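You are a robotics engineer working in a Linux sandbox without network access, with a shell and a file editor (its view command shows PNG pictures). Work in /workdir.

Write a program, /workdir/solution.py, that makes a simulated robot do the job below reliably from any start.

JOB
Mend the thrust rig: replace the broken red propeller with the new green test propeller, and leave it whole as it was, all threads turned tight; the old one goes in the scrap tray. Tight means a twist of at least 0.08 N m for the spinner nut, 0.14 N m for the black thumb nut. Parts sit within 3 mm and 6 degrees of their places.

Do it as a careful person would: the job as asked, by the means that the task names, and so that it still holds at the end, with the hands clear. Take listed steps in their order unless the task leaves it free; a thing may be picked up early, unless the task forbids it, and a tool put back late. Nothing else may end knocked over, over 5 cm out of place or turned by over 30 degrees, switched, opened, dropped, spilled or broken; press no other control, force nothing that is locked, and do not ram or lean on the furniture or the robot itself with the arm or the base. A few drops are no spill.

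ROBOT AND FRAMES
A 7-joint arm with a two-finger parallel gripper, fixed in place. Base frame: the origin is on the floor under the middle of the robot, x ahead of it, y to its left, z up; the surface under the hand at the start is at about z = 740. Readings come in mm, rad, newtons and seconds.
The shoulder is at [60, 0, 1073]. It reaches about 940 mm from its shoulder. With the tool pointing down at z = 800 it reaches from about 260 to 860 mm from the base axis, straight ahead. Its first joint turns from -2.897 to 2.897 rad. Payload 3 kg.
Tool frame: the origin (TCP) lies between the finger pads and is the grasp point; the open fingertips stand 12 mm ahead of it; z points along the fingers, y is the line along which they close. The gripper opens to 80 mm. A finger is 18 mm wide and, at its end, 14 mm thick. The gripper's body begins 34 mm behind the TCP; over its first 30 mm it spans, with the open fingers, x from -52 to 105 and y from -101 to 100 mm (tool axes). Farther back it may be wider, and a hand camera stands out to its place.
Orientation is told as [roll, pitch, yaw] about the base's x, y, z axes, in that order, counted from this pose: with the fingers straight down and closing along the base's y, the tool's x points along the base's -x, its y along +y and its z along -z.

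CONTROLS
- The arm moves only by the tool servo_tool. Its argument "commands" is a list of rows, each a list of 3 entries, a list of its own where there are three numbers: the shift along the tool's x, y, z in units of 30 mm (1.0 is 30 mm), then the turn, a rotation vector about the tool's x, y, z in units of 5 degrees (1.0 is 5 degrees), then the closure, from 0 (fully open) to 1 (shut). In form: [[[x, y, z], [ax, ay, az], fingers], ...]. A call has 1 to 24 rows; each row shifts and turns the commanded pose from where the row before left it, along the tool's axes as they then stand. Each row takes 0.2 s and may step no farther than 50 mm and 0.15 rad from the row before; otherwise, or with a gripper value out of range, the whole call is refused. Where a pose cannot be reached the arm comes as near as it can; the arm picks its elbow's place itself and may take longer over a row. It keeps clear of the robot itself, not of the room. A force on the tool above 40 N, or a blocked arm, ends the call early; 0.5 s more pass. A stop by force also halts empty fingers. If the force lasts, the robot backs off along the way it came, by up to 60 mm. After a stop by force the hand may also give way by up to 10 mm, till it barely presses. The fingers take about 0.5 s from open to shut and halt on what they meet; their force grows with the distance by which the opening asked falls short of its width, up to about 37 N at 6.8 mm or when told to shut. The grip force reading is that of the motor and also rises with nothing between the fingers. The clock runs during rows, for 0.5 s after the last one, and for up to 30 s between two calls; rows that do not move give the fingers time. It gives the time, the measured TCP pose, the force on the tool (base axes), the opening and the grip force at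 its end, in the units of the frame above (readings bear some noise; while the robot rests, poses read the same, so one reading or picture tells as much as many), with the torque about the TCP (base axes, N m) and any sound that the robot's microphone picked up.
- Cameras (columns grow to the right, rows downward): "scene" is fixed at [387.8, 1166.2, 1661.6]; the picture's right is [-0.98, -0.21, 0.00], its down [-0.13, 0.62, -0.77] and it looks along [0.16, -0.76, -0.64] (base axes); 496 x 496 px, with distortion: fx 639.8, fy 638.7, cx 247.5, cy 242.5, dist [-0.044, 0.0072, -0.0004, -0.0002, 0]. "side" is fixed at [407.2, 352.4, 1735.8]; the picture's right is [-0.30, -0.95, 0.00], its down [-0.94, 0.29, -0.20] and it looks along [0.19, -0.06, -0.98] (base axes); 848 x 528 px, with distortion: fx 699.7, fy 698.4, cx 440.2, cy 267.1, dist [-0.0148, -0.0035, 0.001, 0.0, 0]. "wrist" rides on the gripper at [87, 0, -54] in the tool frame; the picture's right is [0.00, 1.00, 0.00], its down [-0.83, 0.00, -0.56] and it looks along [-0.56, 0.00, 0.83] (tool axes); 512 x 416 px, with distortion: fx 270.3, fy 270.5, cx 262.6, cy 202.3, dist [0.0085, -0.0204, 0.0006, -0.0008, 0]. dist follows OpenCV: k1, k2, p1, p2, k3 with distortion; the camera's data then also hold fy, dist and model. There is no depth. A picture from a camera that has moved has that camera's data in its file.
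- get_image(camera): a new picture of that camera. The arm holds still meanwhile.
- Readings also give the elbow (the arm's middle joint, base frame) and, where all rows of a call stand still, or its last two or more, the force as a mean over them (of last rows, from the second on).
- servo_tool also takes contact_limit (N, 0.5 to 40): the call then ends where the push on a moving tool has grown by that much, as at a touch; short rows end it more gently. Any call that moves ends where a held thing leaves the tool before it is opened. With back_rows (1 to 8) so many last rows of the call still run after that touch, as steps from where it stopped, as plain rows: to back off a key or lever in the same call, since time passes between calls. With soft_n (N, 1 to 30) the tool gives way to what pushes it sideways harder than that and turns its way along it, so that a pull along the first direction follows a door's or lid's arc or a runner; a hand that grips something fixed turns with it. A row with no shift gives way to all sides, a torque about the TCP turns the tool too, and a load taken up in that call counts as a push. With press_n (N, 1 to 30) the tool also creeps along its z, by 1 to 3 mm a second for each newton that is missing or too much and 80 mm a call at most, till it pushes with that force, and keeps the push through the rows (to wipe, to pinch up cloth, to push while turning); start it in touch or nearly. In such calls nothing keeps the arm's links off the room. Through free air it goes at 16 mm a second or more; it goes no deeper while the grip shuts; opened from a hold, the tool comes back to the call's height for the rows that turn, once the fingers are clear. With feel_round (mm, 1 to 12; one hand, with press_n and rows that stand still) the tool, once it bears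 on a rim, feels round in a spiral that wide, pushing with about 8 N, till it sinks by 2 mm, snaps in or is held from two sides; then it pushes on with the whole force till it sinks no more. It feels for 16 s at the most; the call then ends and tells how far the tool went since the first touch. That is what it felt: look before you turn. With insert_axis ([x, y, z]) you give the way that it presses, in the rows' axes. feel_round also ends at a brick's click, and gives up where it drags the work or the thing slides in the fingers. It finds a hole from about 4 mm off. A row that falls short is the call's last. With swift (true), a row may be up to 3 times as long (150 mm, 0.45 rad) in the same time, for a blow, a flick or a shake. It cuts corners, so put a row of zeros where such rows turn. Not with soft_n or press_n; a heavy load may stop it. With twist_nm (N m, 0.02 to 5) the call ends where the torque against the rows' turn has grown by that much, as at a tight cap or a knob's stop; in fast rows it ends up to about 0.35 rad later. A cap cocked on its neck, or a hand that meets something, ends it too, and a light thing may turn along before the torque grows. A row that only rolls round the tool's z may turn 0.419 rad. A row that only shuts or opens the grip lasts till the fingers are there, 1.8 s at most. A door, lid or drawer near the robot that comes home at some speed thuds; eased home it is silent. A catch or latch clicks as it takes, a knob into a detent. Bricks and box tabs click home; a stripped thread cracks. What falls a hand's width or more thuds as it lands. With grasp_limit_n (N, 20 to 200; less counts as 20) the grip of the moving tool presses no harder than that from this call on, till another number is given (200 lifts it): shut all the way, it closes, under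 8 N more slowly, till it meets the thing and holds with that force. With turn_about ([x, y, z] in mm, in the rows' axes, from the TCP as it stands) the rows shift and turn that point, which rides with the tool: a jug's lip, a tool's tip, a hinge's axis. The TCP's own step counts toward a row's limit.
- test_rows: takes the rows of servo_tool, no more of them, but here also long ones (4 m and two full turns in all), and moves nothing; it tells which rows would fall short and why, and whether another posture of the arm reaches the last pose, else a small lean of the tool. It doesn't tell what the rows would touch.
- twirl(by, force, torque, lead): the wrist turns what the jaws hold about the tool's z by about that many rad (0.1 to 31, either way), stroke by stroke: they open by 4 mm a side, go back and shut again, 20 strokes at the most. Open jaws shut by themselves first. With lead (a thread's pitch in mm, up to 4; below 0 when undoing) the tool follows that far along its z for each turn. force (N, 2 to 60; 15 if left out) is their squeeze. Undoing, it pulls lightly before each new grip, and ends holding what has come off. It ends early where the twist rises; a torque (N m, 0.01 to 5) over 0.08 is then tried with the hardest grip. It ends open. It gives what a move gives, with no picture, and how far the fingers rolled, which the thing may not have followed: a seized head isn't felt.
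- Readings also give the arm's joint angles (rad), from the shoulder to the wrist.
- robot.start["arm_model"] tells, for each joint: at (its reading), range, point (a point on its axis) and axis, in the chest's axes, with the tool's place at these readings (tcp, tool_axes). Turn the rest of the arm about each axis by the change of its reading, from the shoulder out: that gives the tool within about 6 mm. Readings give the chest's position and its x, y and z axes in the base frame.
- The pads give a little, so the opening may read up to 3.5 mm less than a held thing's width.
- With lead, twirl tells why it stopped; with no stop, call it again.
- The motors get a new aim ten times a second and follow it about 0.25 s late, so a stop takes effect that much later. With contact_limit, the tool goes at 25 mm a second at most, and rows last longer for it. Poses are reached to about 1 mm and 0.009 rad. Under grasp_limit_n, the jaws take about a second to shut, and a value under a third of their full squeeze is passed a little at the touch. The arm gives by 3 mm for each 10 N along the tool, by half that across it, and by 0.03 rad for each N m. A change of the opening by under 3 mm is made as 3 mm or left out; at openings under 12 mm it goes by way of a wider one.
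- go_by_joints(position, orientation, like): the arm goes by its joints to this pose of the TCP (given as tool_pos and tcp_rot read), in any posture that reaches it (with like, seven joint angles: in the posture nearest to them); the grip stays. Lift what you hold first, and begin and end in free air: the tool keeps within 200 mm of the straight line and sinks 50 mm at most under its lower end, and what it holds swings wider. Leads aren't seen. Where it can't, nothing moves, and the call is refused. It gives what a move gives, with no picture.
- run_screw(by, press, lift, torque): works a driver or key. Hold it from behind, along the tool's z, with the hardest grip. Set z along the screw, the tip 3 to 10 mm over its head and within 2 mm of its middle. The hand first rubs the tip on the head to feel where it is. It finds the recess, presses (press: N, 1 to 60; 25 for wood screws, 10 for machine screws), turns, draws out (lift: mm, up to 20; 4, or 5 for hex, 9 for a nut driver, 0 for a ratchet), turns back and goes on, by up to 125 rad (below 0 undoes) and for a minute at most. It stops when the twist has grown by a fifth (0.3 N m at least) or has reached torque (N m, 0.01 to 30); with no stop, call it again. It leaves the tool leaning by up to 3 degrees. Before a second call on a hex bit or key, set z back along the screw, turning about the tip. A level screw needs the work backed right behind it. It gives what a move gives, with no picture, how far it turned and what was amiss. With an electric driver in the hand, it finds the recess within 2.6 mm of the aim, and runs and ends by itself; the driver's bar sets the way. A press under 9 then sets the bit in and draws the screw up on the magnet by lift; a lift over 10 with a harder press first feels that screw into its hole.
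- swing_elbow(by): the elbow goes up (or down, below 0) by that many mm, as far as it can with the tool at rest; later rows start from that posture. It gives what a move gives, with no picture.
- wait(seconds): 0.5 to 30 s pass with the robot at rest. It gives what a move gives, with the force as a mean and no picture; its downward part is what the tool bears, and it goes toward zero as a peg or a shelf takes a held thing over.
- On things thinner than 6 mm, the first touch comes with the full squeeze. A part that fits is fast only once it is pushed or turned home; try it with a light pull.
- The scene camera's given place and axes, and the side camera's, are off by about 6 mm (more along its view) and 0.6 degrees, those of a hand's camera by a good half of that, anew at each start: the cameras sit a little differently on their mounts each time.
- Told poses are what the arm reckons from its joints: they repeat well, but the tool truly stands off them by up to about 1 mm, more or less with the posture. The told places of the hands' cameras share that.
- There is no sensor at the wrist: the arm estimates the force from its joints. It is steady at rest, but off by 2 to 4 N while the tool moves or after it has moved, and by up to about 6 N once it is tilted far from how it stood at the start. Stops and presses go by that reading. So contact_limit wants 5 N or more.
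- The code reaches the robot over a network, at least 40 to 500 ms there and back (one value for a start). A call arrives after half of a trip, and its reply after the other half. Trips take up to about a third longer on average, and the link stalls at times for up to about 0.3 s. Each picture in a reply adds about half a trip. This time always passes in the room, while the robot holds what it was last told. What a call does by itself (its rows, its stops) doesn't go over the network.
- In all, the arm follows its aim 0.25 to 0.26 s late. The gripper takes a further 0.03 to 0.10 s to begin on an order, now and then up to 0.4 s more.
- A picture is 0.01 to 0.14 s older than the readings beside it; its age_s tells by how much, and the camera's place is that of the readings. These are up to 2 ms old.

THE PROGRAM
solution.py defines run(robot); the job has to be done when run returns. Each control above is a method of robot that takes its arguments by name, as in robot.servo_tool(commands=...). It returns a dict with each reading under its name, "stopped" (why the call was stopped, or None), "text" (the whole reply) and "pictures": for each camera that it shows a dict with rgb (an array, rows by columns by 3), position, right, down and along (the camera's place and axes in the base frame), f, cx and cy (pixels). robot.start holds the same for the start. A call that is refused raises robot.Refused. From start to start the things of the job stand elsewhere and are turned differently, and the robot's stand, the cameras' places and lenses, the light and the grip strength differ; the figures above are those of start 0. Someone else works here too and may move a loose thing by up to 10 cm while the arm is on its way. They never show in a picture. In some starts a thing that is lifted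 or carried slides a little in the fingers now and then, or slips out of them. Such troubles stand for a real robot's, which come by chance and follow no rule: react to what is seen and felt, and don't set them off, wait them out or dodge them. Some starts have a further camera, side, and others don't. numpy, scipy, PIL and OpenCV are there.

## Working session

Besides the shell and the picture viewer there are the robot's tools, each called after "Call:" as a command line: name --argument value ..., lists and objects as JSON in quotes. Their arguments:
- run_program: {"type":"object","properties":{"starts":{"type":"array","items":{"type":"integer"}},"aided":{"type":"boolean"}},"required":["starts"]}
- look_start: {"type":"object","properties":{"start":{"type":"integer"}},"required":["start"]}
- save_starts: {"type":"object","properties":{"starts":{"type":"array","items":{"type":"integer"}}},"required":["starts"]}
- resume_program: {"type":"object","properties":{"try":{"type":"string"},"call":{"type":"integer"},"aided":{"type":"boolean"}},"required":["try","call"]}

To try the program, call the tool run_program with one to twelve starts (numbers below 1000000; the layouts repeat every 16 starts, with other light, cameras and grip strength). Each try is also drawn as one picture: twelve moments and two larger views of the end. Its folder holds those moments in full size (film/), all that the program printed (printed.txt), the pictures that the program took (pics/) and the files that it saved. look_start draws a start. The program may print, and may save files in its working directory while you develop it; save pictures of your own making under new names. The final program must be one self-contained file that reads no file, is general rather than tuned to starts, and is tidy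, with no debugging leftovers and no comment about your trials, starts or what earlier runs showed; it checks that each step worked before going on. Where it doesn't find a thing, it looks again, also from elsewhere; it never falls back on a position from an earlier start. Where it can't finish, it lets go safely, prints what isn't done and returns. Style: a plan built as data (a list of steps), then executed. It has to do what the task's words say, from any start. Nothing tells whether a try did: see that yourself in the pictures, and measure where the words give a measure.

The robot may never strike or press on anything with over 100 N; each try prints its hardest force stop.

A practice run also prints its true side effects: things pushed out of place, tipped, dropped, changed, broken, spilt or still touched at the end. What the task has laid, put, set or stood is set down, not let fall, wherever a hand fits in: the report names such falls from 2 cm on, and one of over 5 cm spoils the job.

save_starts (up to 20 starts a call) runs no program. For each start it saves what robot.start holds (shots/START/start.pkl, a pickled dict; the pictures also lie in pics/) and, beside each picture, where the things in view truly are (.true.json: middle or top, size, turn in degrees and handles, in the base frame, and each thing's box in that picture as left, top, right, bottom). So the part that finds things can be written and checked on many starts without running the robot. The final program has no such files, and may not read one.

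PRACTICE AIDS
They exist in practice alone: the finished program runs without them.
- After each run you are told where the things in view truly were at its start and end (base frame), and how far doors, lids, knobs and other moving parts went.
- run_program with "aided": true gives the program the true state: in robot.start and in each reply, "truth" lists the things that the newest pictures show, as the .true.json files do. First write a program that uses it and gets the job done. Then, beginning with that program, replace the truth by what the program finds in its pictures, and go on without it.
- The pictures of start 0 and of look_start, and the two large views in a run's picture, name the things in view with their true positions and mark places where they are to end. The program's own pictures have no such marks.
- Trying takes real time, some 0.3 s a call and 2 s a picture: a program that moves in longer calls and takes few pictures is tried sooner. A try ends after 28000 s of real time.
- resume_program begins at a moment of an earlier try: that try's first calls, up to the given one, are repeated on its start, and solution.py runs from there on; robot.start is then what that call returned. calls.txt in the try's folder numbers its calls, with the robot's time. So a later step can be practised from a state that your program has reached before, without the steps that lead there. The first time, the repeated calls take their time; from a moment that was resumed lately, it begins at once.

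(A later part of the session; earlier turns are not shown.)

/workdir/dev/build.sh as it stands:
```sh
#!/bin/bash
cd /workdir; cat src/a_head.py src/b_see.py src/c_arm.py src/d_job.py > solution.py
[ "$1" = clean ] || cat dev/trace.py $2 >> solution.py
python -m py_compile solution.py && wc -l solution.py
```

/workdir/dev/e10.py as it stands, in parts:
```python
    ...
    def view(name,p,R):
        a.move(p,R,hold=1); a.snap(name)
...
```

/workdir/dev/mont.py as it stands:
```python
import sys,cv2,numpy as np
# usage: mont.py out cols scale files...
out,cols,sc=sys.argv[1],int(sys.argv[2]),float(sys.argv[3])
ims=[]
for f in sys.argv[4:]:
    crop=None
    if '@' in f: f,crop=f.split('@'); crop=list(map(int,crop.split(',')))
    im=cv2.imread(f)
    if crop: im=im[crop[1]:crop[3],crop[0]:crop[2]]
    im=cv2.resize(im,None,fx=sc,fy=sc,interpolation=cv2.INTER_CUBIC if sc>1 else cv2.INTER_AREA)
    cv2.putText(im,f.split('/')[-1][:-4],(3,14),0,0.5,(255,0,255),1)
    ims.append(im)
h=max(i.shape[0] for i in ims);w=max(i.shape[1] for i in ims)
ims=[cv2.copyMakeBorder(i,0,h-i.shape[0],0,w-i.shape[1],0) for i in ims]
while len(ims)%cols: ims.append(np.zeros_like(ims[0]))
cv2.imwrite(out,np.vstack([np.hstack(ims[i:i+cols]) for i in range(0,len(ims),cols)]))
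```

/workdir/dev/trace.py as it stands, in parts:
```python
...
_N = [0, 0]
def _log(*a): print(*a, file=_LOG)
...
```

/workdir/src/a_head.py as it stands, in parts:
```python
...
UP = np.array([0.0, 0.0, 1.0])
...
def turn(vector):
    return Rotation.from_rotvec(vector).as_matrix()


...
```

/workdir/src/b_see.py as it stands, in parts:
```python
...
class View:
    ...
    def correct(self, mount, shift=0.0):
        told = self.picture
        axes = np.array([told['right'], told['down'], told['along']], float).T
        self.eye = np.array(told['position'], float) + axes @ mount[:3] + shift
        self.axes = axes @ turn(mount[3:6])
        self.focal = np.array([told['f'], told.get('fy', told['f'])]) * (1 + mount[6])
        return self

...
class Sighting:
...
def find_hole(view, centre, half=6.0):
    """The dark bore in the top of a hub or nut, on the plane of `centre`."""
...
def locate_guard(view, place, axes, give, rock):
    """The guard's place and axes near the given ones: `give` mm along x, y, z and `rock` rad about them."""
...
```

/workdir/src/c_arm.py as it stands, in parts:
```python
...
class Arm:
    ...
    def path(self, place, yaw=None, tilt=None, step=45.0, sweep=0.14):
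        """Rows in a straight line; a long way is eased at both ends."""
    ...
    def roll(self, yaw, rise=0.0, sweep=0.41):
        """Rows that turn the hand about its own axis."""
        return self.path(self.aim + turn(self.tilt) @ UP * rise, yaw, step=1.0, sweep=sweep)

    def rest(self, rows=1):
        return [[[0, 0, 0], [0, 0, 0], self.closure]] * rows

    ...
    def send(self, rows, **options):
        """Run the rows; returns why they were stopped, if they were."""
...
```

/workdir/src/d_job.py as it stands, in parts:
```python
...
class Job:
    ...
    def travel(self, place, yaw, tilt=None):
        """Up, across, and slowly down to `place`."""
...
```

Call:
run_program --starts '[0,3,26,14]' --aided true

```text
start 0: the program crashed; ended at 1 s after 2 calls; force stops 0; side effects: none; picture: runs/012_start0/film.png
truly, at the start (base frame, mm): green test propeller middle [540.0, 96.0, 762.0], turned -78.0 degrees; propeller guard middle [625.0, 412.0, 850.0], turned -90.0 degrees; spinner nut middle [625.0, 412.0, 826.0], turned -90.0 degrees; black thumb nut middle [625.0, 330.0, 850.0], turned -90.0 degrees; black thumb nut middle [625.0, 494.0, 850.0], turned -90.0 degrees; broken red propeller middle [634.0, 418.0, 811.0], turned -145.0 degrees; scrap tray top [686.0, 221.0, 744.0], turned 92.0 degrees; propeller peg middle [540.0, 96.0, 753.0], turned -78.0 degrees
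truly, at the end (base frame, mm): green test propeller middle [540.0, 96.0, 762.0], turned -78.0 degrees; propeller guard middle [625.0, 412.0, 850.0], turned -90.0 degrees; spinner nut middle [625.0, 412.0, 826.0], turned -90.0 degrees; black thumb nut middle [625.0, 330.0, 850.0], turned -90.0 degrees; black thumb nut middle [625.0, 494.0, 850.0], turned -90.0 degrees; broken red propeller middle [634.0, 418.0, 811.0], turned -145.0 degrees; scrap tray top [686.0, 221.0, 744.0], turned 92.0 degrees; propeller peg middle [540.0, 96.0, 753.0], turned -78.0 degrees
Traceback (most recent call last):
  File "solution.py", line 1341, in run
    try: _run(robot)
         ~~~~^^^^^^^
  File "solution.py", line 1274, in run
    attempt(job, *step)
    ~~~~~~~^^^^^^^^^^^^
  File "solution.py", line 1332, in _attempt2
    return _attempt(job, title, *a)
  File "solution.py", line 1263, in attempt
    return action(job, *arguments)
  File "solution.py", line 740, in find_rig
    self.rig = self.search('rig', find_guard, GUARD_SEAT + 3)
               ~~~~~~~~~~~^^^^^^^^^^^^^^^^^^^^^^^^^^^^^^^^^^^
  File "solution.py", line 666, in search
    for hint in hints():
                ~~~~~^^
  File "solution.py", line 661, in hints
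    yield getattr(find(self.arm.look(camera), middle, 600), 'place', None)
                       ~~~~~~~~~~~~~^^^^^^^^
  File "solution.py", line 436, in look
    picture = self.call('get_image', camera=camera)['pictures'][camera]
              ~~~~~~~~~^^^^^^^^^^^^^^^^^^^^^^^^^^^^
  File "solution.py", line 1304, in _traced
    _log('%4d %6.1f %s %s %s' % (_N[0], r['t'], name, _who(), k['camera']), str(T).replace('.0', '') if T else '')
                                        ~^^^^^
KeyError: 't'

start 3: the program crashed; ended at 1 s after 2 calls; force stops 0; side effects: none; picture: runs/012_start3/film.png
truly, at the start (base frame, mm): green test propeller middle [508.0, 259.0, 762.0], turned -116.0 degrees; propeller guard middle [675.0, 462.0, 850.0], turned -90.0 degrees; spinner nut middle [675.0, 462.0, 826.0], turned -90.0 degrees; black thumb nut middle [675.0, 380.0, 850.0], turned -90.0 degrees; black thumb nut middle [675.0, 544.0, 850.0], turned -90.0 degrees; broken red propeller middle [684.0, 468.0, 811.0], turned -145.0 degrees; scrap tray top [740.0, 140.0, 744.0], turned -90.0 degrees; propeller peg middle [508.0, 259.0, 753.0], turned -116.0 degrees
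truly, at the end (base frame, mm): green test propeller middle [508.0, 259.0, 762.0], turned -116.0 degrees; propeller guard middle [675.0, 462.0, 850.0], turned -90.0 degrees; spinner nut middle [675.0, 462.0, 826.0], turned -90.0 degrees; black thumb nut middle [675.0, 380.0, 850.0], turned -90.0 degrees; black thumb nut middle [675.0, 544.0, 850.0], turned -90.0 degrees; broken red propeller middle [684.0, 468.0, 811.0], turned -145.0 degrees; scrap tray top [740.0, 140.0, 744.0], turned -90.0 degrees; propeller peg middle [508.0, 259.0, 753.0], turned -116.0 degrees
Traceback (most recent call last):
  File "solution.py", line 1341, in run
    try: _run(robot)
         ~~~~^^^^^^^
  File "solution.py", line 1274, in run
    attempt(job, *step)
    ~~~~~~~^^^^^^^^^^^^
  File "solution.py", line 1332, in _attempt2
    return _attempt(job, title, *a)
  File "solution.py", line 1263, in attempt
    return action(job, *arguments)
  File "solution.py", line 740, in find_rig
    self.rig = self.search('rig', find_guard, GUARD_SEAT + 3)
               ~~~~~~~~~~~^^^^^^^^^^^^^^^^^^^^^^^^^^^^^^^^^^^
  File "solution.py", line 666, in search
    for hint in hints():
                ~~~~~^^
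  File "solution.py", line 661, in hints
    yield getattr(find(self.arm.look(camera), middle, 600), 'place', None)
                       ~~~~~~~~~~~~~^^^^^^^^
  File "solution.py", line 436, in look
    picture = self.call('get_image', camera=camera)['pictures'][camera]
              ~~~~~~~~~^^^^^^^^^^^^^^^^^^^^^^^^^^^^
  File "solution.py", line 1304, in _traced
    _log('%4d %6.1f %s %s %s' % (_N[0], r['t'], name, _who(), k['camera']), str(T).replace('.0', '') if T else '')
                                        ~^^^^^
KeyError: 't'

start 26: the program crashed; ended at 1 s after 2 calls; force stops 0; side effects: none; picture: runs/012_start26/film.png
truly, at the start (base frame, mm): green test propeller middle [334.0, 398.0, 762.0], turned -70.0 degrees; propeller guard middle [292.0, 663.0, 850.0], turned -45.0 degrees; spinner nut middle [292.0, 663.0, 826.0], turned -45.0 degrees; black thumb nut middle [350.0, 605.0, 850.0], turned -45.0 degrees; black thumb nut middle [234.0, 721.0, 850.0], turned -45.0 degrees; broken red propeller middle [294.0, 674.0, 811.0], turned -100.0 degrees; scrap tray top [566.0, 481.0, 744.0], turned -45.0 degrees; propeller peg middle [334.0, 398.0, 753.0], turned -70.0 degrees; scrap tray middle [566.0, 481.0, 755.0], turned -45.0 degrees
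truly, at the end (base frame, mm): green test propeller middle [334.0, 398.0, 762.0], turned -70.0 degrees; propeller guard middle [292.0, 663.0, 850.0], turned -45.0 degrees; spinner nut middle [292.0, 663.0, 826.0], turned -45.0 degrees; black thumb nut middle [350.0, 605.0, 850.0], turned -45.0 degrees; black thumb nut middle [234.0, 721.0, 850.0], turned -45.0 degrees; broken red propeller middle [294.0, 674.0, 811.0], turned -100.0 degrees; scrap tray top [566.0, 481.0, 744.0], turned -45.0 degrees; propeller peg middle [334.0, 398.0, 753.0], turned -70.0 degrees; scrap tray middle [566.0, 481.0, 755.0], turned -45.0 degrees
Traceback (most recent call last):
  File "solution.py", line 1341, in run
    try: _run(robot)
         ~~~~^^^^^^^
  File "solution.py", line 1274, in run
    attempt(job, *step)
    ~~~~~~~^^^^^^^^^^^^
  File "solution.py", line 1332, in _attempt2
    return _attempt(job, title, *a)
  File "solution.py", line 1263, in attempt
    return action(job, *arguments)
  File "solution.py", line 740, in find_rig
    self.rig = self.search('rig', find_guard, GUARD_SEAT + 3)
               ~~~~~~~~~~~^^^^^^^^^^^^^^^^^^^^^^^^^^^^^^^^^^^
  File "solution.py", line 666, in search
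    for hint in hints():
                ~~~~~^^
  File "solution.py", line 661, in hints
    yield getattr(find(self.arm.look(camera), middle, 600), 'place', None)
                       ~~~~~~~~~~~~~^^^^^^^^
  File "solution.py", line 436, in look
    picture = self.call('get_image', camera=camera)['pictures'][camera]
              ~~~~~~~~~^^^^^^^^^^^^^^^^^^^^^^^^^^^^
  File "solution.py", line 1304, in _traced
    _log('%4d %6.1f %s %s %s' % (_N[0], r['t'], name, _who(), k['camera']), str(T).replace('.0', '') if T else '')
                                        ~^^^^^
KeyError: 't'

start 14: the program crashed; ended at 2 s after 2 calls; force stops 0; side effects: none; picture: runs/012_start14/film.png
truly, at the start (base frame, mm): green test propeller middle [627.0, 192.0, 762.0], turned -84.0 degrees; propeller guard middle [725.0, 412.0, 850.0], turned -90.0 degrees; spinner nut middle [725.0, 412.0, 826.0], turned -90.0 degrees; black thumb nut middle [725.0, 330.0, 850.0], turned -90.0 degrees; black thumb nut middle [725.0, 494.0, 850.0], turned -90.0 degrees; broken red propeller middle [734.0, 418.0, 811.0], turned -145.0 degrees; scrap tray top [782.0, 176.0, 744.0], turned 98.0 degrees; propeller peg middle [627.0, 192.0, 753.0], turned -84.0 degrees
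truly, at the end (base frame, mm): green test propeller middle [627.0, 192.0, 762.0], turned -84.0 degrees; propeller guard middle [725.0, 412.0, 850.0], turned -90.0 degrees; spinner nut middle [725.0, 412.0, 826.0], turned -90.0 degrees; black thumb nut middle [725.0, 330.0, 850.0], turned -90.0 degrees; black thumb nut middle [725.0, 494.0, 850.0], turned -90.0 degrees; broken red propeller middle [734.0, 418.0, 811.0], turned -145.0 degrees; scrap tray top [782.0, 176.0, 744.0], turned 98.0 degrees; propeller peg middle [627.0, 192.0, 753.0], turned -84.0 degrees
Traceback (most recent call last):
  File "solution.py", line 1341, in run
    try: _run(robot)
         ~~~~^^^^^^^
  File "solution.py", line 1274, in run
    attempt(job, *step)
    ~~~~~~~^^^^^^^^^^^^
  File "solution.py", line 1332, in _attempt2
    return _attempt(job, title, *a)
  File "solution.py", line 1263, in attempt
    return action(job, *arguments)
  File "solution.py", line 740, in find_rig
    self.rig = self.search('rig', find_guard, GUARD_SEAT + 3)
               ~~~~~~~~~~~^^^^^^^^^^^^^^^^^^^^^^^^^^^^^^^^^^^
  File "solution.py", line 666, in search
    for hint in hints():
                ~~~~~^^
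  File "solution.py", line 661, in hints
    yield getattr(find(self.arm.look(camera), middle, 600), 'place', None)
                       ~~~~~~~~~~~~~^^^^^^^^
  File "solution.py", line 436, in look
    picture = self.call('get_image', camera=camera)['pictures'][camera]
              ~~~~~~~~~^^^^^^^^^^^^^^^^^^^^^^^^^^^^
  File "solution.py", line 1304, in _traced
    _log('%4d %6.1f %s %s %s' % (_N[0], r['t'], name, _who(), k['camera']), str(T).replace('.0', '') if T else '')
                                        ~^^^^^
KeyError: 't'
```

```bash
cd /workdir; cat > dev/ed.py <<'EOF'
class Ed:
    def __init__(s,f): s.f=f; s.s=open(f).read()
    def __call__(s,a,b):
        assert s.s.count(a)==1,(s.s.count(a),a)
        s.s=s.s.replace(a,b); open(s.f,'w').write(s.s)
    def between(s,a,b,new):
        assert s.s.count(a)==1,(s.s.count(a),a)
        i=s.s.index(a); j=s.s.index(b,i+len(a)); s.s=s.s[:i]+new+s.s[j:]; open(s.f,'w').write(s.s)
A=Ed('/workdir/src/a_head.py');B=Ed('/workdir/src/b_see.py');C=Ed('/workdir/src/c_arm.py');D=Ed('/workdir/src/d_job.py');T=Ed('/workdir/dev/trace.py')
EOF
python - <<'EOF'
exec(open('dev/ed.py').read())
T("_log('%4d %6.1f %s %s %s' % (_N[0], r['t'],","_log('%4d %6.1f %s %s %s' % (_N[0], self.now['t'],")
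B("class View:",'''def camera_pose(picture):
    return np.array(picture['position'], float), np.array([picture[key] for key in ('right', 'down', 'along')], float).T


class View:''')
B("""        axes = np.array([told['right'], told['down'], told['along']], float).T
        self.eye = np.array(told['position'], float) + axes @ mount[:3] + shift
        self.axes = axes @ turn(mount[3:6])
""","""        eye, axes = camera_pose(told)
        self.eye, self.axes = eye + axes @ mount[:3], axes @ turn(mount[3:6])
""")
B("def correct(self, mount, shift=0.0):","def correct(self, mount):")
C("""        self.mount = np.zeros(7)
""","""        self.mount = np.zeros(7)
        eye, axes = camera_pose(robot.start['pictures']['wrist'])
        self.seen_by_camera = axes.T @ (self.place - eye), axes.T @ self.axes
""")
C("""        return View(picture, self.mount, (self.place, self.axes)) if camera == 'wrist' else View(picture)
""","""        if camera != 'wrist':
            return View(picture)
        eye, axes = camera_pose(picture)
        return View(picture, self.mount, (eye + axes @ self.seen_by_camera[0], axes @ self.seen_by_camera[1]))
""")
D("""        bore = find_hole(view, arm.place + arm.axes @ part.in_hand + UP * part.tall, 7)
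        return None if bore is None else arm.axes.T @ (bore.place - arm.place)
""","""        hand, axes = view.tool
        bore = find_hole(view, hand + axes @ part.in_hand + UP * part.tall, 7)
        return None if bore is None else axes.T @ (bore.place - hand)
""")
D("""                place, axes, share = locate_guard(view, arm.place + arm.axes @ place, arm.axes @ axes, [4, 4, 4], [0.1, 0.1, 0.03])
""","""                hand, hand_axes = view.tool
                place, axes, share = locate_guard(view, hand + hand_axes @ place, hand_axes @ axes, [4, 4, 4], [0.1, 0.1, 0.03])
""")
D("place, axes = arm.axes.T @ (place - arm.place), arm.axes.T @ axes","place, axes = hand_axes.T @ (place - hand), hand_axes.T @ axes")
EOF
dev/build.sh; python -m pyflakes solution.py 2>&1 | head
```

```text
1353 solution.py
python3.13: No module named pyflakes
```

Call:
run_program --starts '[14]' --aided true

```text
start 14: the program ran to its end; ended at 692 s after 358 calls; force stops 0; side effects: none; picture: runs/013_start14/film.png
truly, at the start (base frame, mm): green test propeller middle [627.0, 192.0, 762.0], turned -84.0 degrees; propeller guard middle [725.0, 412.0, 850.0], turned -90.0 degrees; spinner nut middle [725.0, 412.0, 826.0], turned -90.0 degrees; black thumb nut middle [725.0, 330.0, 850.0], turned -90.0 degrees; black thumb nut middle [725.0, 494.0, 850.0], turned -90.0 degrees; broken red propeller middle [734.0, 418.0, 811.0], turned -145.0 degrees; scrap tray top [782.0, 176.0, 744.0], turned 98.0 degrees; propeller peg middle [627.0, 192.0, 753.0], turned -84.0 degrees
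truly, at the end (base frame, mm): green test propeller middle [725.0, 412.0, 811.0], turned -146.0 degrees; propeller guard middle [501.0, 68.0, 751.0], turned -90.0 degrees; spinner nut middle [453.0, 463.0, 750.0], turned -10.0 degrees; black thumb nut middle [505.0, 363.0, 746.0], turned -4.0 degrees; black thumb nut middle [537.0, 535.0, 746.0], turned 65.0 degrees; broken red propeller middle [771.0, 184.0, 748.0], turned -81.0 degrees; scrap tray top [782.0, 176.0, 744.0], turned 98.0 degrees; propeller peg middle [627.0, 192.0, 753.0], turned -84.0 degrees; scrap tray middle [782.0, 176.0, 755.0], turned 98.0 degrees; timer battery middle [650.0, 640.0, 751.0], turned -82.0 degrees; timer cover middle [798.0, 642.0, 758.0], turned 0.0 degrees; thrust rig leaflet middle [995.0, 322.0, 873.0], turned -93.0 degrees
put the green propeller on the shaft: the green propeller does not show on the shaft
put the green propeller on the shaft: the green propeller does not show on the shaft
put the green propeller on the shaft: the green propeller does not show on the shaft
put the green propeller on the shaft: the green propeller does not show on the shaft
put the green propeller on the shaft: the green propeller does not show on the shaft
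Stopped at "put the green propeller on the shaft": 5 tries failed.
Not done: put the green propeller on the shaft; screw the spinner nut on tight; put the guard on its posts; screw the near thumb nut on tight; screw the far thumb nut on tight; check the guard; take the hand clear.
```

```bash
cd /workdir; L=runs/013_start14/log.txt; grep -E '####|   =|!!!!' $L | grep -v -E 'turn_nut False|comes_free False' | cut -c1-230 | sed 's/  */ /g' | head -90
```

```text
#### find the rig t=0
 = find_guard Sighting(place=([723.3, 409.3, 842. ]), yaw=1.5707963267948966, score=0.390586256980896, length=0.0, width=0.0)
 = find_guard Sighting(place=([726.3, 409.3, 842. ]), yaw=1.5707963267948966, score=0.5342382788658142, length=0.0, width=0.0)
#### measure the rig t=5
 = calibrate (([ 1.33, 0.47, -3.91, 0. , 0.01, -0. , 0. ]), Sighting(place=([725.06, 411.65, 839. ]), yaw=(1.5705527460517121), score=0.9227941176470589, length=0.0, width=0.0))
 = touch 873.8
 = feel_top 861.8
 = calibrate (([ 1.32, 0.91, -4.56, 0. , 0.01, -0. , 0. ]), Sighting(place=([725.06, 411.65, 839.8 ]), yaw=(1.570549621553354), score=0.9227941176470589, length=0.0, width=0.0))
#### survey the bench t=37
 = find_propeller None
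 = find_propeller Sighting(place=([629.94, 194.6 , 763.8 ]), yaw=1.6905597025595394, score=1.0, length=(123.24371367947306), width=(14.494752495703441))
 = find_propeller Sighting(place=([626.92, 185.23, 763.8 ]), yaw=1.6841905332263092, score=1.0, length=(126.2378245531743), width=(19.102983050090245))
 = find_tray Sighting(place=([779.72, 174.32, 762.8 ]), yaw=1.7453292519943295, score=0.6504228711128235, length=0.0, width=0.0)
 = find_tray Sighting(place=([783.72, 174.32, 762.8 ]), yaw=1.7453292519943295, score=0.9290953874588013, length=0.0, width=0.0)
#### take off the near thumb nut t=56
 = locate_guard (([725.03, 411.78, 840.08]), ([[ 0., -1., 0.], [ 1., 0., 0.], [-0., 0., 1.]]), (0.7757352941176471))
 = comes_free True
 = free_spot [505.06 363.65 740.8 ]
 = touch 754.5
#### take off the far thumb nut t=193
 = locate_guard (([725.14, 411.13, 840.15]), ([[-0., -1., 0.], [ 1., -0., 0.], [-0., 0., 1.]]), (0.5514705882352942))
 = comes_free True
 = free_spot [537.06 535.65 740.8 ]
 = touch 758.4
#### take off the guard t=348
 = locate_guard (([725.25, 411.88, 839.8 ]), ([[-0., -1., 0.], [ 1., -0., 0.], [-0., 0., 1.]]), (0.75))
 = free_spot [501.06 67.65 740.8 ]
 = touch 763.1
#### take off the spinner nut t=394
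 = comes_free True
 = free_spot [453.06 463.65 740.8 ]
 = touch 754.8
#### put the red propeller in the scrap tray t=534
 = find_propeller Sighting(place=([725.59, 411.74, 811.8 ]), yaw=-2.523905945854401, score=0.09633458646616541, length=(88.7774045434014), width=(18.620045925064005))
 = find_hole Sighting(place=([725.69, 416.46, 815.94]), yaw=0.0, score=0.5231122970581055, length=0.0, width=0.0)
 = bore_in_hand [-3.11 3.34 4.13]
 = find_tray Sighting(place=([780.39, 174.98, 762.8 ]), yaw=1.7453292519943295, score=0.8453435897827148, length=0.0, width=0.0)
 = touch 757.9
 = find_tray Sighting(place=([784.39, 174.98, 762.8 ]), yaw=1.7453292519943295, score=0.7832464575767517, length=0.0, width=0.0)
 = find_propeller Sighting(place=([770.78, 178.23, 749.8 ]), yaw=1.7398710008502767, score=0.0, length=(106.12758948646871), width=(21.28873171507865))
#### put the green propeller on the shaft t=596
 = find_propeller Sighting(place=([626.66, 185.45, 763.8 ]), yaw=1.684694920841008, score=1.0, length=(126.23837504001429), width=(19.19849703360792))
 = find_propeller Sighting(place=([627.38, 189. , 763.8 ]), yaw=1.685021387494215, score=0.8487261146496815, length=(120.75499092372016), width=(15.207923906707844))
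 = find_hole Sighting(place=([626.38, 192.45, 768.1 ]), yaw=0.0, score=0.5702757835388184, length=0.0, width=0.0)
 = find_hole Sighting(place=([626.84, 191.6 , 768.1 ]), yaw=0.0, score=0.7510066032409668, length=0.0, width=0.0)
 = locate_hub [626.84 192.42 758.8 ]
 = find_hole Sighting(place=([627.02, 192.98, 767.54]), yaw=0.0, score=0.5365092754364014, length=0.0, width=0.0)
 = bore_in_hand [-0.44 -0.22 4.7 ]
 = find_hole Sighting(place=([725.57, 411.37, 853.5 ]), yaw=0.0, score=0.5695962905883789, length=0.0, width=0.0)
 = bore_in_hand [-0.49 -0.15 4.7 ]
 = touch 821.2
 = find_propeller Sighting(place=([718.39, 406.9 , 811.8 ]), yaw=-2.5330970766755603, score=0.10513193434448369, length=(111.77623040162581), width=(17.668946482130565))
!!!! put the green propeller on the shaft: the green propeller does not show on the shaft
 = find_propeller Sighting(place=([718.57, 406.96, 811.8 ]), yaw=-2.5333446307475107, score=0.10496894409937889, length=(112.30049226005394), width=(17.952647115217093))
!!!! put the green propeller on the shaft: the green propeller does not show on the shaft
 = find_propeller Sighting(place=([718.38, 407.19, 811.8 ]), yaw=-2.533479858927701, score=0.1014312383322962, length=(111.82837186985805), width=(17.454523725641423))
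!!!! put the green propeller on the shaft: the green propeller does not show on the shaft
 = find_propeller Sighting(place=([718.26, 407.13, 811.8 ]), yaw=-2.533372215202228, score=0.10193066223790741, length=(111.72620646306021), width=(17.451287718059277))
!!!! put the green propeller on the shaft: the green propeller does not show on the shaft
 = find_propeller Sighting(place=([718.23, 407.19, 811.8 ]), yaw=-2.5339975279790483, score=0.10261194029850747, length=(111.77947195780065), width=(17.86970943072773))
!!!! put the green propeller on the shaft: the green propeller does not show on the shaft
!!!! Stopped at "put the green propeller on the shaft": 5 tries failed.
!!!! Not done: put the green propeller on the shaft; screw the spinner nut on tight; put the guard on its posts; screw the near thumb nut on tight; screw the far thumb nut on tight; check the guard; take the hand clear.
```

```bash
cd /workdir; L=runs/013_start14/log.txt; sed -n '/#### take off the far/,/#### take off the guard/p' $L | grep -v '   =' | cut -c1-200 | sed 's/  */ /g;s/<unscrew<take_off//;s/<take_off//' | awk 'NR<22 || NR>40'
```

```text
#### take off the far thumb nut t=193
 97 194.9 sight_post [504.9 363. 779.5] y0.68 [-0.3 0.2] F [2.2 1.7 1.7] Tz -0.05 op 79.8 g 0.1 
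 98 197.7 rise<travel<sight_post [504.2 362.9 905.5] y0.68 [-0.1 -0. ] F [1.4 2. 1. ] Tz 0.02 op 79.8 g 0.1 
 99 200.7 travel<sight_post<unscrew [724.7 494.4 905.1] y0.64 [ 4.2 -5.4] F [-0.3 2.2 1.1] Tz -0.03 op 79.8 g 0.1 
 100 200.7 v021 look<sight_post<unscrew wrist [('p guard', [725, 412, 850], -90, 0), ('spinner n', [725, 412, 826], -90, 0), ('black thu', [725, 494, 850], -90, 0), ('broken re', [734, 418, 811], -14
 101 202.4 regrip [724.9 494.3 905.5] y0.64 [ 4.2 -5.4] F [-0.4 2.2 1.2] Tz -0.03 op 31.5 g 0.1 
 102 204.9 travel<regrip<unscrew [723.4 493.3 905.9] y0.19 [ 1.5 -8. ] F [0.4 0.6 1.5] Tz -0.09 op 31.5 g 0.0 
 103 207.8 creep<travel<regrip conta=12 [723.4 492.3 862. ] y0.19 [ 1.5 -8. ] F [1.2 1. 2.1] Tz -0.07 op 31.5 g 0.1 
 104 209.0 settle<regrip<unscrew [724.4 493.7 862.3] y0.19 [ 1.5 -8. ] F [-0.4 1.7 2.2] Tz -0.09 op 31.5 g 0.1 
 105 210.2 settle<regrip<unscrew [723.2 492.2 861.3] y0.19 [ 1.5 -8. ] F [0.7 1.6 2.1] Tz -0.16 op 31.5 g 0.0 
 106 211.8 grip<shut_on<regrip grasp=200 [723.1 493.3 861.4] y0.19 [ 1.5 -8. ] F [1. 3.6 2.3] Tz -0.22 op 19.5 g 44.0 
 107 214.4 turn_nut [724.1 491.9 861.4] y1.08 [ 7.1 -3.8] F [ 0.8 1.4 -0.3] Tz 0.22 op 19.5 g 43.9 
 108 216.8 regrip [723.5 491.4 861.7] y-1.22 [ 7.2 -3.9] F [0.8 2.6 3.1] Tz 0.02 op 29.4 g 0.1 
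 109 218.0 regrip [725.1 493.2 861.7] y-1.21 [ 4.1 -5.6] F [1.3 2.6 1.4] Tz 0.02 op 29.4 g 0.1 
 110 219.3 settle<regrip<unscrew [724.2 492.2 861.9] y-1.21 [ 4.1 -5.6] F [-0.3 2.9 0.7] Tz 0.05 op 29.4 g 0.1 
 111 220.9 grip<shut_on<regrip grasp=20 [724.5 492.2 861.7] y-1.21 [ 4. -5.7] F [2.7 4.3 0.2] Tz -0.02 op 20.1 g 17.5 
 112 224.3 turn_nut [724.1 492.7 863.8] y4.09 [ 4.3 -5.2] F [3. 5.3 4. ] Tz 0.07 op 19.5 g 19.6 
 113 228.8 regrip [723.8 492.4 863. ] y-1.22 [ 4. -5.4] F [1.8 1.2 0.6] Tz 0.12 op 29.4 g 0.1 
 114 230.0 regrip [724.5 492.3 862. ] y-1.20 [ 4.1 -5.9] F [1.5 1. 0.1] Tz 0.13 op 29.4 g 0.0 
 115 231.6 grip<shut_on<regrip grasp=20 [724.5 492.2 862. ] y-1.20 [ 4.2 -5.8] F [1.6 1.1 0.2] Tz 0.15 op 20.7 g 16.7 
 116 235.1 turn_nut [724.2 492.8 864.2] y4.11 [ 4.3 -5.6] F [1.9 2.1 4.2] Tz -0.11 op 20.1 g 19.6 
 136 280.1 grip<shut_on<regrip grasp=20 [724.6 492.5 865.6] y-1.21 [ 4.1 -5.5] F [0.7 1. 0.5] Tz 0.13 op 20.4 g 21.6 
 137 283.6 turn_nut [724.2 492.8 866.9] y4.09 [ 4.3 -5.7] F [1.7 2.4 2.3] Tz 0.18 op 20.1 g 20.1 
 138 285.4 comes_free [724.2 492.8 866.9] y4.09 [ 4.2 -5.7] F [ 1.9 1.4 -3.1] Tz 0.16 op 20.1 g 19.7 
 139 286.4 comes_free [724.2 492.8 866.9] y4.09 [ 4.3 -5.7] F [-0.7 -0.4 0.2] Tz 0.16 op 20.1 g 19.8 
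 140 290.0 regrip [723.8 491.5 867.2] y-1.22 [ 3.9 -5.7] F [2. 1.7 2.8] Tz 0.03 op 29.1 g 0.1 
 141 291.3 regrip [724.3 493.2 865.3] y-1.21 [ 4.3 -5.6] F [0.4 2. 2.3] Tz 0.05 op 29.1 g 0.0 
 142 292.5 settle<regrip<unscrew [724.3 493.1 865.1] y-1.21 [ 4.3 -5.6] F [0.5 2.4 2.1] Tz 0.05 op 29.1 g 0.0 
 143 293.7 settle<regrip<unscrew [724.5 492. 865.9] y-1.21 [ 4.3 -5.6] F [0.4 3. 2.2] Tz 0.06 op 29.1 g 0.1 
 144 295.2 grip<shut_on<regrip grasp=20 [724.6 492. 865.9] y-1.22 [ 4.3 -5.5] F [1. 3.5 1.6] Tz -0.03 op 20.1 g 17.6 
 145 298.6 turn_nut [723.6 492.7 868.2] y4.09 [ 4.6 -5.8] F [0.4 5. 5.8] Tz 0.16 op 19.5 g 20.1 
 146 300.4 comes_free [723.7 492.7 869.2] y4.09 [ 4.5 -5.8] F [3.2 6.4 1.3] Tz 0.14 op 19.5 g 20.1 
 147 301.5 comes_free [723.7 492.7 868.4] y4.09 [ 4.5 -5.9] F [1.7 5.3 5.1] Tz 0.10 op 19.5 g 19.7 
 148 305.3 regrip [723.4 492.5 866.8] y-1.21 [ 4.4 -5.5] F [0.3 2.6 1.1] Tz 0.19 op 29.4 g 0.1 
 149 306.5 regrip [724.4 492.1 866.5] y-1.21 [ 4.1 -5.7] F [1.7 1.6 1.2] Tz -0.09 op 29.4 g 0.0 
 150 308.3 grip<shut_on<regrip grasp=20 [724.6 491.7 866.6] y-1.21 [ 4.1 -5.7] F [1.9 2. 1.2] Tz -0.10 op 20.4 g 17.3 
 151 311.8 turn_nut [723.9 492.3 867.3] y4.10 [ 3.9 -5.4] F [-2.8 1.7 2.6] Tz -0.07 op 20.1 g 21.4 
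 152 313.5 comes_free [724. 492.2 869.7] y4.09 [ 3.9 -5.4] F [-1.9 1. 0.5] Tz -0.09 op 20.1 g 20.7 
 153 313.5 v022 look wrist [('p guard', [725, 412, 850], -90, 0), ('spinner n', [725, 412, 826], -90, 0), ('black thu', [726, 494, 858], -109, 3), ('broken re', [734, 418, 811], -145
 154 315.9 lift conta=18 [724.5 491.9 880.6] y4.09 [ 3.9 -5.6] F [-1.1 1.9 1. ] Tz -0.06 op 20.1 g 21.3 
 155 315.9 v023 look wrist [('p guard', [725, 412, 850], -90, 0), ('spinner n', [725, 412, 826], -90, 0), ('black thu', [726, 493, 869], -109, 3), ('broken re', [734, 418, 811], -145
 156 317.6 grip<shut_on<unscrew grasp=200 [724.5 491.9 880.5] y4.09 [ 3.9 -5.6] F [-1.1 2. 1. ] Tz -0.07 op 19.8 g 42.8 
 157 319.0 rise<travel<set_aside [723.8 491.7 906.1] y4.09 [ 3.9 -5.6] F [2.2 1.2 1.7] Tz 0.12 op 19.8 g 42.6 
 158 324.7 travel<set_aside [594.7 522.1 906.5] y1.85 [ 1.3 -2.1] F [0.5 2.8 1.8] Tz 0.01 op 19.8 g 42.7 
 159 328.5 travel<set_aside [537.5 535.4 906. ] y0.85 [ 0.3 -0.3] F [2.9 2. 1.4] Tz 0.03 op 19.8 g 42.5 
 160 328.5 v024 look<set_aside wrist [('black thu', [537, 535, 894], 65, 4)]
 161 330.2 travel<lower_onto<set_aside [536.7 535.3 904.8] y0.85 [-0.3 0.1] F [2.5 3.1 1.6] Tz 0.07 op 19.8 g 42.4 
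 162 335.9 creep<travel<lower_onto conta=12 [536.3 535.2 787.8] y0.85 [-0.3 0.2] F [0.2 2.3 1.7] Tz 0.10 op 19.8 g 42.5 
 163 337.7 creep<travel<lower_onto conta=12 [536.9 534.9 768.3] y0.85 [-0.3 0.1] F [1.8 1.8 1.7] Tz 0.03 op 19.8 g 42.6 
 164 341.8 touch<lower_onto<set_aside conta=5 [537.1 535. 758.5] y0.85 [-0.3 0.2] F [0.6 2. 1.1] Tz 0.08 op 19.8 g 42.4 stopped in row 16: the force on the tool changed by as much as was asked; th
 165 343.4 touch<lower_onto<set_aside [537.2 535.1 758.4] y0.85 [-0.3 0.2] F [-0.3 1. 5.2] Tz 0.07 op 19.8 g 42.5 
 166 344.4 touch<lower_onto<set_aside [536.7 534.9 758.5] y0.85 [-0.3 0.1] F [0.6 1.9 3.7] Tz 0.07 op 19.8 g 42.6 
 167 344.4 v025 look<set_aside wrist [('black thu', [536, 535, 746], 65, 3)]
 168 346.3 let_go<set_aside [536.7 535.1 757.4] y0.85 [-0.3 0.1] F [0.6 3.1 1.6] Tz 0.03 op 33.6 g 0.1 
 169 348.5 creep<let_go<set_aside conta=12 [536.9 534.8 783.7] y0.85 [-0.3 0.2] F [2. 1.9 1.6] Tz 0.10 op 33.6 g 0.2 
 170 348.5 v026 look<set_aside wrist [('black thu', [537, 535, 746], 65, 0)]
#### take off the guard t=348
```

```bash
cd /workdir; cat > dev/seg.sh <<'EOF'
#!/bin/bash
# seg.sh run from to
sed -n "/$2/,/$3/p" /workdir/runs/$1/log.txt | sed 's/  */ /g;s/<take_off//;s/<screw_on//;s/Sighting(place=//g;s/, length=0.0, width=0.0//;s/\(\.[0-9][0-9]\)[0-9]\+/\1/g;s/stopped in row/STOP/;s/the force on the tool changed by.*/(contact)/;s/the torque grew.*/(twist)/' | cut -c1-${4:-190}
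EOF
chmod +x dev/seg.sh; dev/seg.sh 013_start14 '#### take off the guard' '#### take off the spin' 170 | head -22; dev/seg.sh 013_start14 'bore_in_hand \[-0.49' 'let_go' 150; head -1 runs/013_start14/log.txt; python dev/mont.py view/a.png 4 1 runs/013_start14/v0{08,09,28,29,30,31,44,45}.png
```

```text
#### take off the guard t=348
 171 351.6 rise<travel<pick_guard [536.2 535.3 905.8] y0.85 [-0.3 0.2] F [1.1 2.7 0.6] Tz 0.07 op 33.6 g 0.0 
 172 354.5 travel<pick_guard<hold [724.7 410.4 905.3] y1.57 [-0.1 0. ] F [0.2 0.3 1.4] Tz 0.03 op 33.6 g 0.1 
 173 354.5 v027 look<pick_guard<hold wrist [('p guard', [725, 412, 850], -90, 0), ('spinner n', [725, 412, 826], -90, 0), ('broken re', [734, 418, 811], -145, 0)]
 = locate_guard (([725.25, 411.88, 839.8 ]), ([[-0., -1., 0.], [ 1., -0., 0.], [-0., 0., 1.]]), (0.75))
 174 356.4 pick_guard<hold<set_aside [725.2 411.4 883.3] y1.57 [-0.1 0. ] F [0.9 2.7 2.5] Tz 0.05 op 33.6 g 0.0 
 175 358.4 creep<pick_guard<hold conta=12 [725.4 411.3 859.1] y1.57 [-0.1 -0.1] F [1.2 2.2 1.3] Tz 0.17 op 33.6 g 0.0 
 176 359.7 settle<pick_guard<hold [725.5 411.3 859.2] y1.57 [-0.1 -0.1] F [1.1 2.1 1.3] Tz 0.16 op 33.6 g 0.1 
 177 360.9 settle<pick_guard<hold [725.1 412.6 858.1] y1.58 [-0.1 -0.1] F [1.4 1.2 1. ] Tz 0.10 op 33.6 g 0.1 
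 178 362.1 settle<pick_guard<hold [725.5 411.3 859.6] y1.58 [-0.1 -0.1] F [2. 1.5 0.2] Tz 0.12 op 33.6 g 0.1 
 179 363.8 grip<shut_on<pick_guard grasp=200 [725.5 411.3 859.3] y1.58 [-0.1 -0. ] F [1.9 1.1 0.4] Tz 0.12 op 17.4 g 44.3 
 180 363.8 v028 look<pick_guard<hold wrist [('p guard', [725, 412, 851], -90, 0), ('spinner n', [725, 412, 826], -90, 0), ('broken re', [734, 418, 811], -145, 0)]
 181 367.1 lift<pick_guard<hold conta=18 [725.2 411.5 879.1] y1.58 [-0.1 -0. ] F [0.6 1.8 1.1] Tz 0.15 op 17.4 g 44.1 
 182 367.1 v029 look<pick_guard<hold wrist [('p guard', [725, 412, 871], -90, 0), ('spinner n', [725, 412, 826], -90, 0), ('broken re', [734, 418, 811], -145, 0)]
 = free_spot [501.06 67.65 740.8 ]
 183 369.0 rise<travel<set_aside [725.2 412.1 906.4] y1.58 [-0.1 -0.1] F [0.9 2. 1.6] Tz 0.03 op 17.4 g 44.6 
 184 373.1 travel<set_aside [499.7 68.1 903.9] y1.57 [ 0.2 -0.1] F [2.7 2.8 2.2] Tz 0.02 op 17.1 g 43.8 
 185 373.1 v030 look<set_aside wrist [('p guard', [500, 68, 892], -90, 0)]
 186 374.9 travel<lower_onto<set_aside [501. 67.4 905.8] y1.57 [ 0.2 -0.1] F [2.4 3.2 1.1] Tz -0.02 op 17.1 g 43.8 
 187 380.5 creep<travel<lower_onto conta=12 [501.6 67.5 788.2] y1.57 [ 0.2 -0.2] F [2.1 0.9 2.3] Tz 0.02 op 17.1 g 43.3 
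 188 382.2 creep<travel<lower_onto conta=12 [501.3 67.7 773.3] y1.57 [ 0.2 -0.1] F [1.5 1.5 3.7] Tz 0.04 op 17.1 g 44.4 
 189 386.4 touch<lower_onto<set_aside conta=5 [501.2 67.7 763.2] y1.57 [0.1 0. ] F [2.1 2.1 1.6] Tz 0.04 op 17.1 g 44.2 STOP 17: (contact)
 = bore_in_hand [-0.49 -0.15 4.7 ]
 315 641.1 creep<close_in<mount_propeller conta=12 [724.5 412.5 850.7] y0.62 [ 0. -0.] F [1.9 1.6 1.9] Tz 0.12 op 13.8 g 43.8 
 316 642.3 close_in<mount_propeller [725.9 411.2 848.2] y0.62 [ 0.1 -0.1] F [1. 2.8 1.5] Tz 0.17 op 13.8 g 43.4 
 317 643.5 close_in<mount_propeller [725.1 411.9 845.6] y0.62 [ 0.1 -0.1] F [0.6 1.4 2.9] Tz 0.12 op 13.8 g 43.9 
 318 644.7 close_in<mount_propeller [724.8 412.2 843.7] y0.62 [ 0.1 -0.1] F [2. 1.7 3.2] Tz 0.07 op 13.8 g 44.0 
 319 645.9 close_in<mount_propeller [725.2 411. 842.3] y0.62 [ 0.1 -0.1] F [1. 2.2 3.4] Tz 0.07 op 13.8 g 44.4 
 320 647.2 close_in<mount_propeller [725. 412. 841.5] y0.62 [ 0.1 -0.1] F [1.3 1.8 3.6] Tz 0.09 op 13.8 g 43.6 
 321 648.4 close_in<mount_propeller [725.9 412.2 840.2] y0.62 [ 0.1 -0.1] F [1.7 1.9 3.2] Tz 0.17 op 13.8 g 44.4 
 322 648.4 v056 look<mount_propeller wrist [('green tes', [726, 412, 830], -145, 2)]
 323 652.0 touch<mount_propeller conta=5 [725.8 411.9 835.4] y0.62 [ 0. -0.] F [0.7 1.7 0.5] Tz 0.09 op 13.8 g 43.9 STOP 12: (contact)
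 324 653.7 touch<mount_propeller [725.7 411.8 834. ] y0.62 [ 0.1 -0.1] F [0.5 2.1 1.1] Tz 0.13 op 13.8 g 44.3 
 325 658.6 touch<mount_propeller conta=5 [725.4 412.1 821.2] y0.62 [ 0. -0.] F [1.1 2.1 1.7] Tz 0.05 op 13.8 g 43.9 STOP 21: (contact)
 326 660.3 touch<mount_propeller [725.5 412.1 821.2] y0.62 [ 0.1 -0.1] F [0.3 1.4 5.3] Tz 0.06 op 13.8 g 43.7 
 327 661.3 touch<mount_propeller [725.5 412.1 821.2] y0.62 [ 0.1 -0.1] F [0.9 1.9 3.9] Tz 0.05 op 13.8 g 44.5 
 = touch 821.2
 328 661.3 v057 look<mount_propeller wrist [('green tes', [725, 412, 811], -145, 2)]
 329 663.1 let_go<mount_propeller [725.5 412.2 820. ] y0.62 [ 0.1 -0.1] F [1.8 1.5 2. ] Tz 0.05 op 27.9 g 0.0 
[('scrap tray', None, [158.0, 98.0], 98.0)]
```

View /workdir/view/a.png

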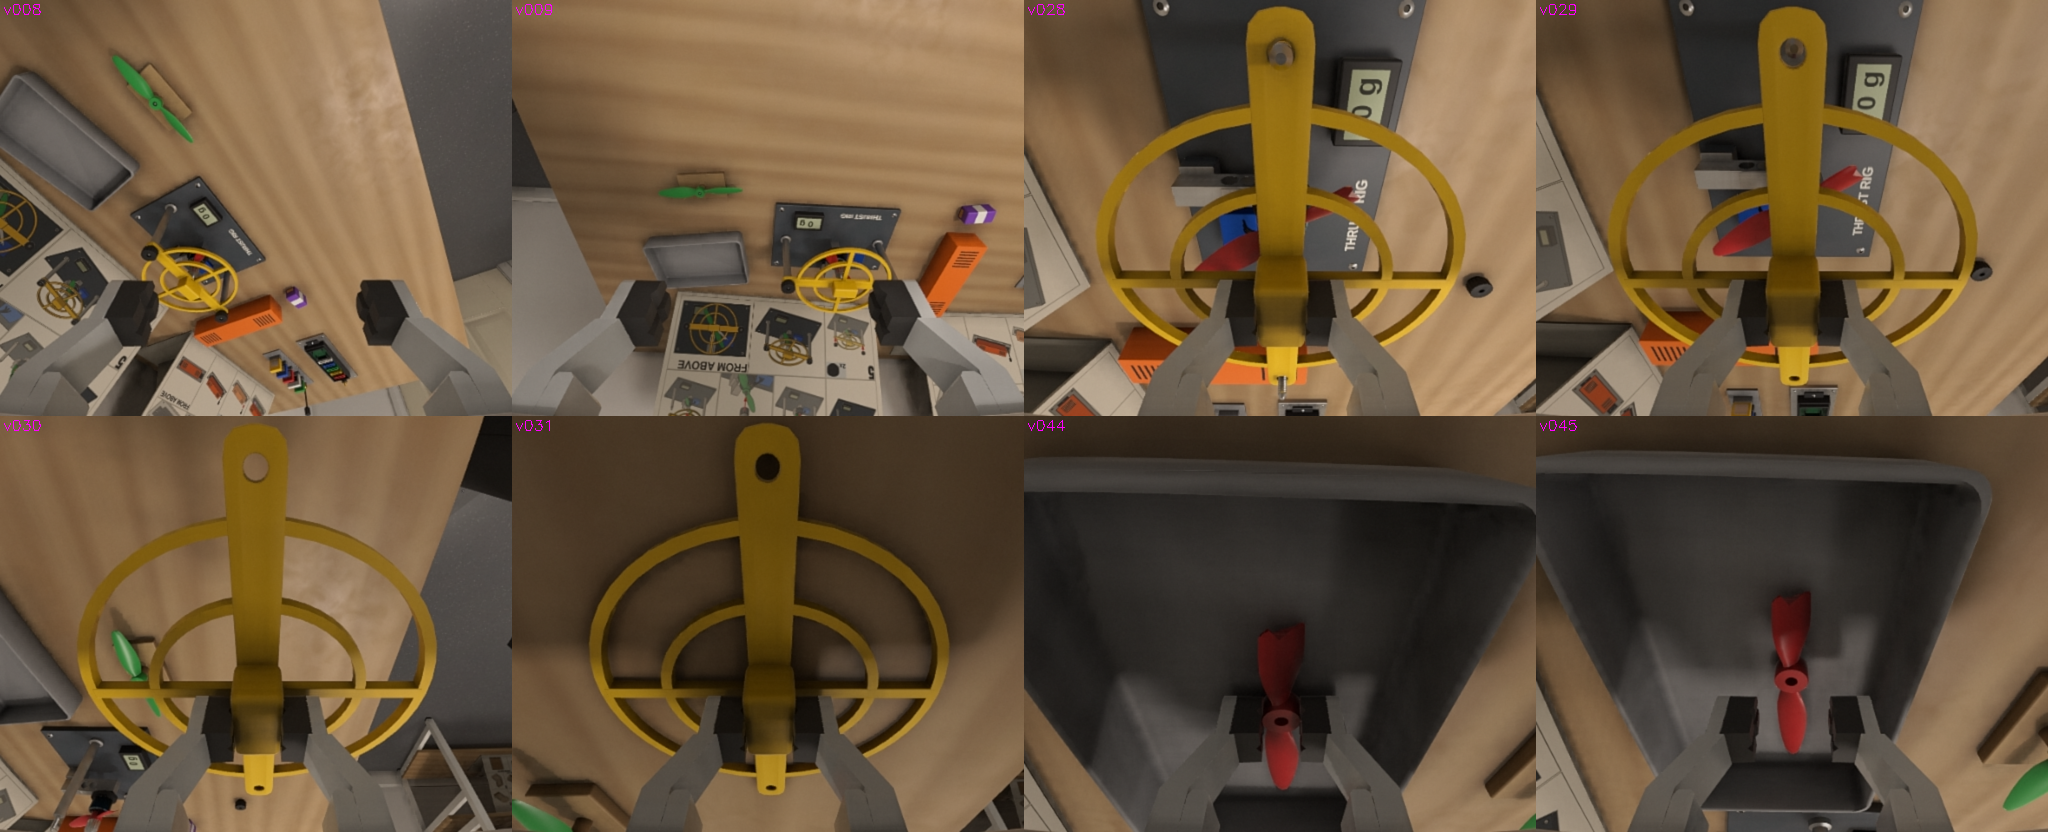

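```bash
cd /workdir; cat > dev/x1.py <<'EOF'

def run(robot):
    job = Job(robot); arm = job.arm
    p = np.array([700., 400, 1000]); job.travel(p, 0.6)
    for ax in range(3):
        out = []; J = []
        for k in list(range(1, 15)) + list(range(13, -6, -1)):
            arm.run(arm.path(p + np.eye(3)[ax] * 0.2 * k) + arm.rest()); out.append(np.r_[0.2 * k, arm.place - p]); J.append(arm.now['joint angles'])
        arm.run(arm.path(p))
        o = np.array(out); _log('AX', ax); _log('@', o[:, 0].round(1).tolist())
        for i in (1, 2, 3): _log('@', o[:, i].round(1).tolist())
        if ax == 1:
            for j in (0, 1, 3, 5): _log('@j', j, ((np.array(J)[:, j] - J[0][j]) * 1000).round(1).tolist())
    for prior in (1, -1):
        for sweep in (0.04, 0.41):
            res = []
            for tw in (0.03, 0.06, 0.1, 0.15):
                arm.run(arm.roll(2.0 - prior * 0.5) ); arm.run(arm.roll(2.0) + arm.rest())
                y = arm.yaw; s = arm.send(arm.roll(y - (0.6 if sweep < 0.1 else 3), sweep=sweep), twist_nm=tw); res.append((tw, bool(s), round(y - arm.yaw, 2)))
            _log('@tw', prior, sweep, res)
EOF
dev/build.sh dev dev/x1.py
```

```text
1373 solution.py
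```

Call:
run_program --starts '[14]' --aided true

```text
start 14: the program ran to its end; ended at 220 s after 151 calls; force stops 0; side effects: none; picture: runs/014_start14/film.png
truly, at the start (base frame, mm): green test propeller middle [627.0, 192.0, 762.0], turned -84.0 degrees; propeller guard middle [725.0, 412.0, 850.0], turned -90.0 degrees; spinner nut middle [725.0, 412.0, 826.0], turned -90.0 degrees; black thumb nut middle [725.0, 330.0, 850.0], turned -90.0 degrees; black thumb nut middle [725.0, 494.0, 850.0], turned -90.0 degrees; broken red propeller middle [734.0, 418.0, 811.0], turned -145.0 degrees; scrap tray top [782.0, 176.0, 744.0], turned 98.0 degrees; propeller peg middle [627.0, 192.0, 753.0], turned -84.0 degrees
truly, at the end (base frame, mm): green test propeller middle [627.0, 192.0, 762.0], turned -84.0 degrees; propeller guard middle [725.0, 412.0, 850.0], turned -90.0 degrees; spinner nut middle [725.0, 412.0, 826.0], turned -90.0 degrees; black thumb nut middle [725.0, 330.0, 850.0], turned -90.0 degrees; black thumb nut middle [725.0, 494.0, 850.0], turned -90.0 degrees; broken red propeller middle [734.0, 418.0, 811.0], turned -145.0 degrees; scrap tray top [782.0, 176.0, 744.0], turned 98.0 degrees; propeller peg middle [627.0, 192.0, 753.0], turned -84.0 degrees; thrust rig leaflet middle [995.0, 322.0, 873.0], turned -93.0 degrees; scrap tray middle [782.0, 176.0, 755.0], turned 98.0 degrees; timer battery middle [650.0, 640.0, 751.0], turned -82.0 degrees; timer cover middle [798.0, 642.0, 758.0], turned 0.0 degrees
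```

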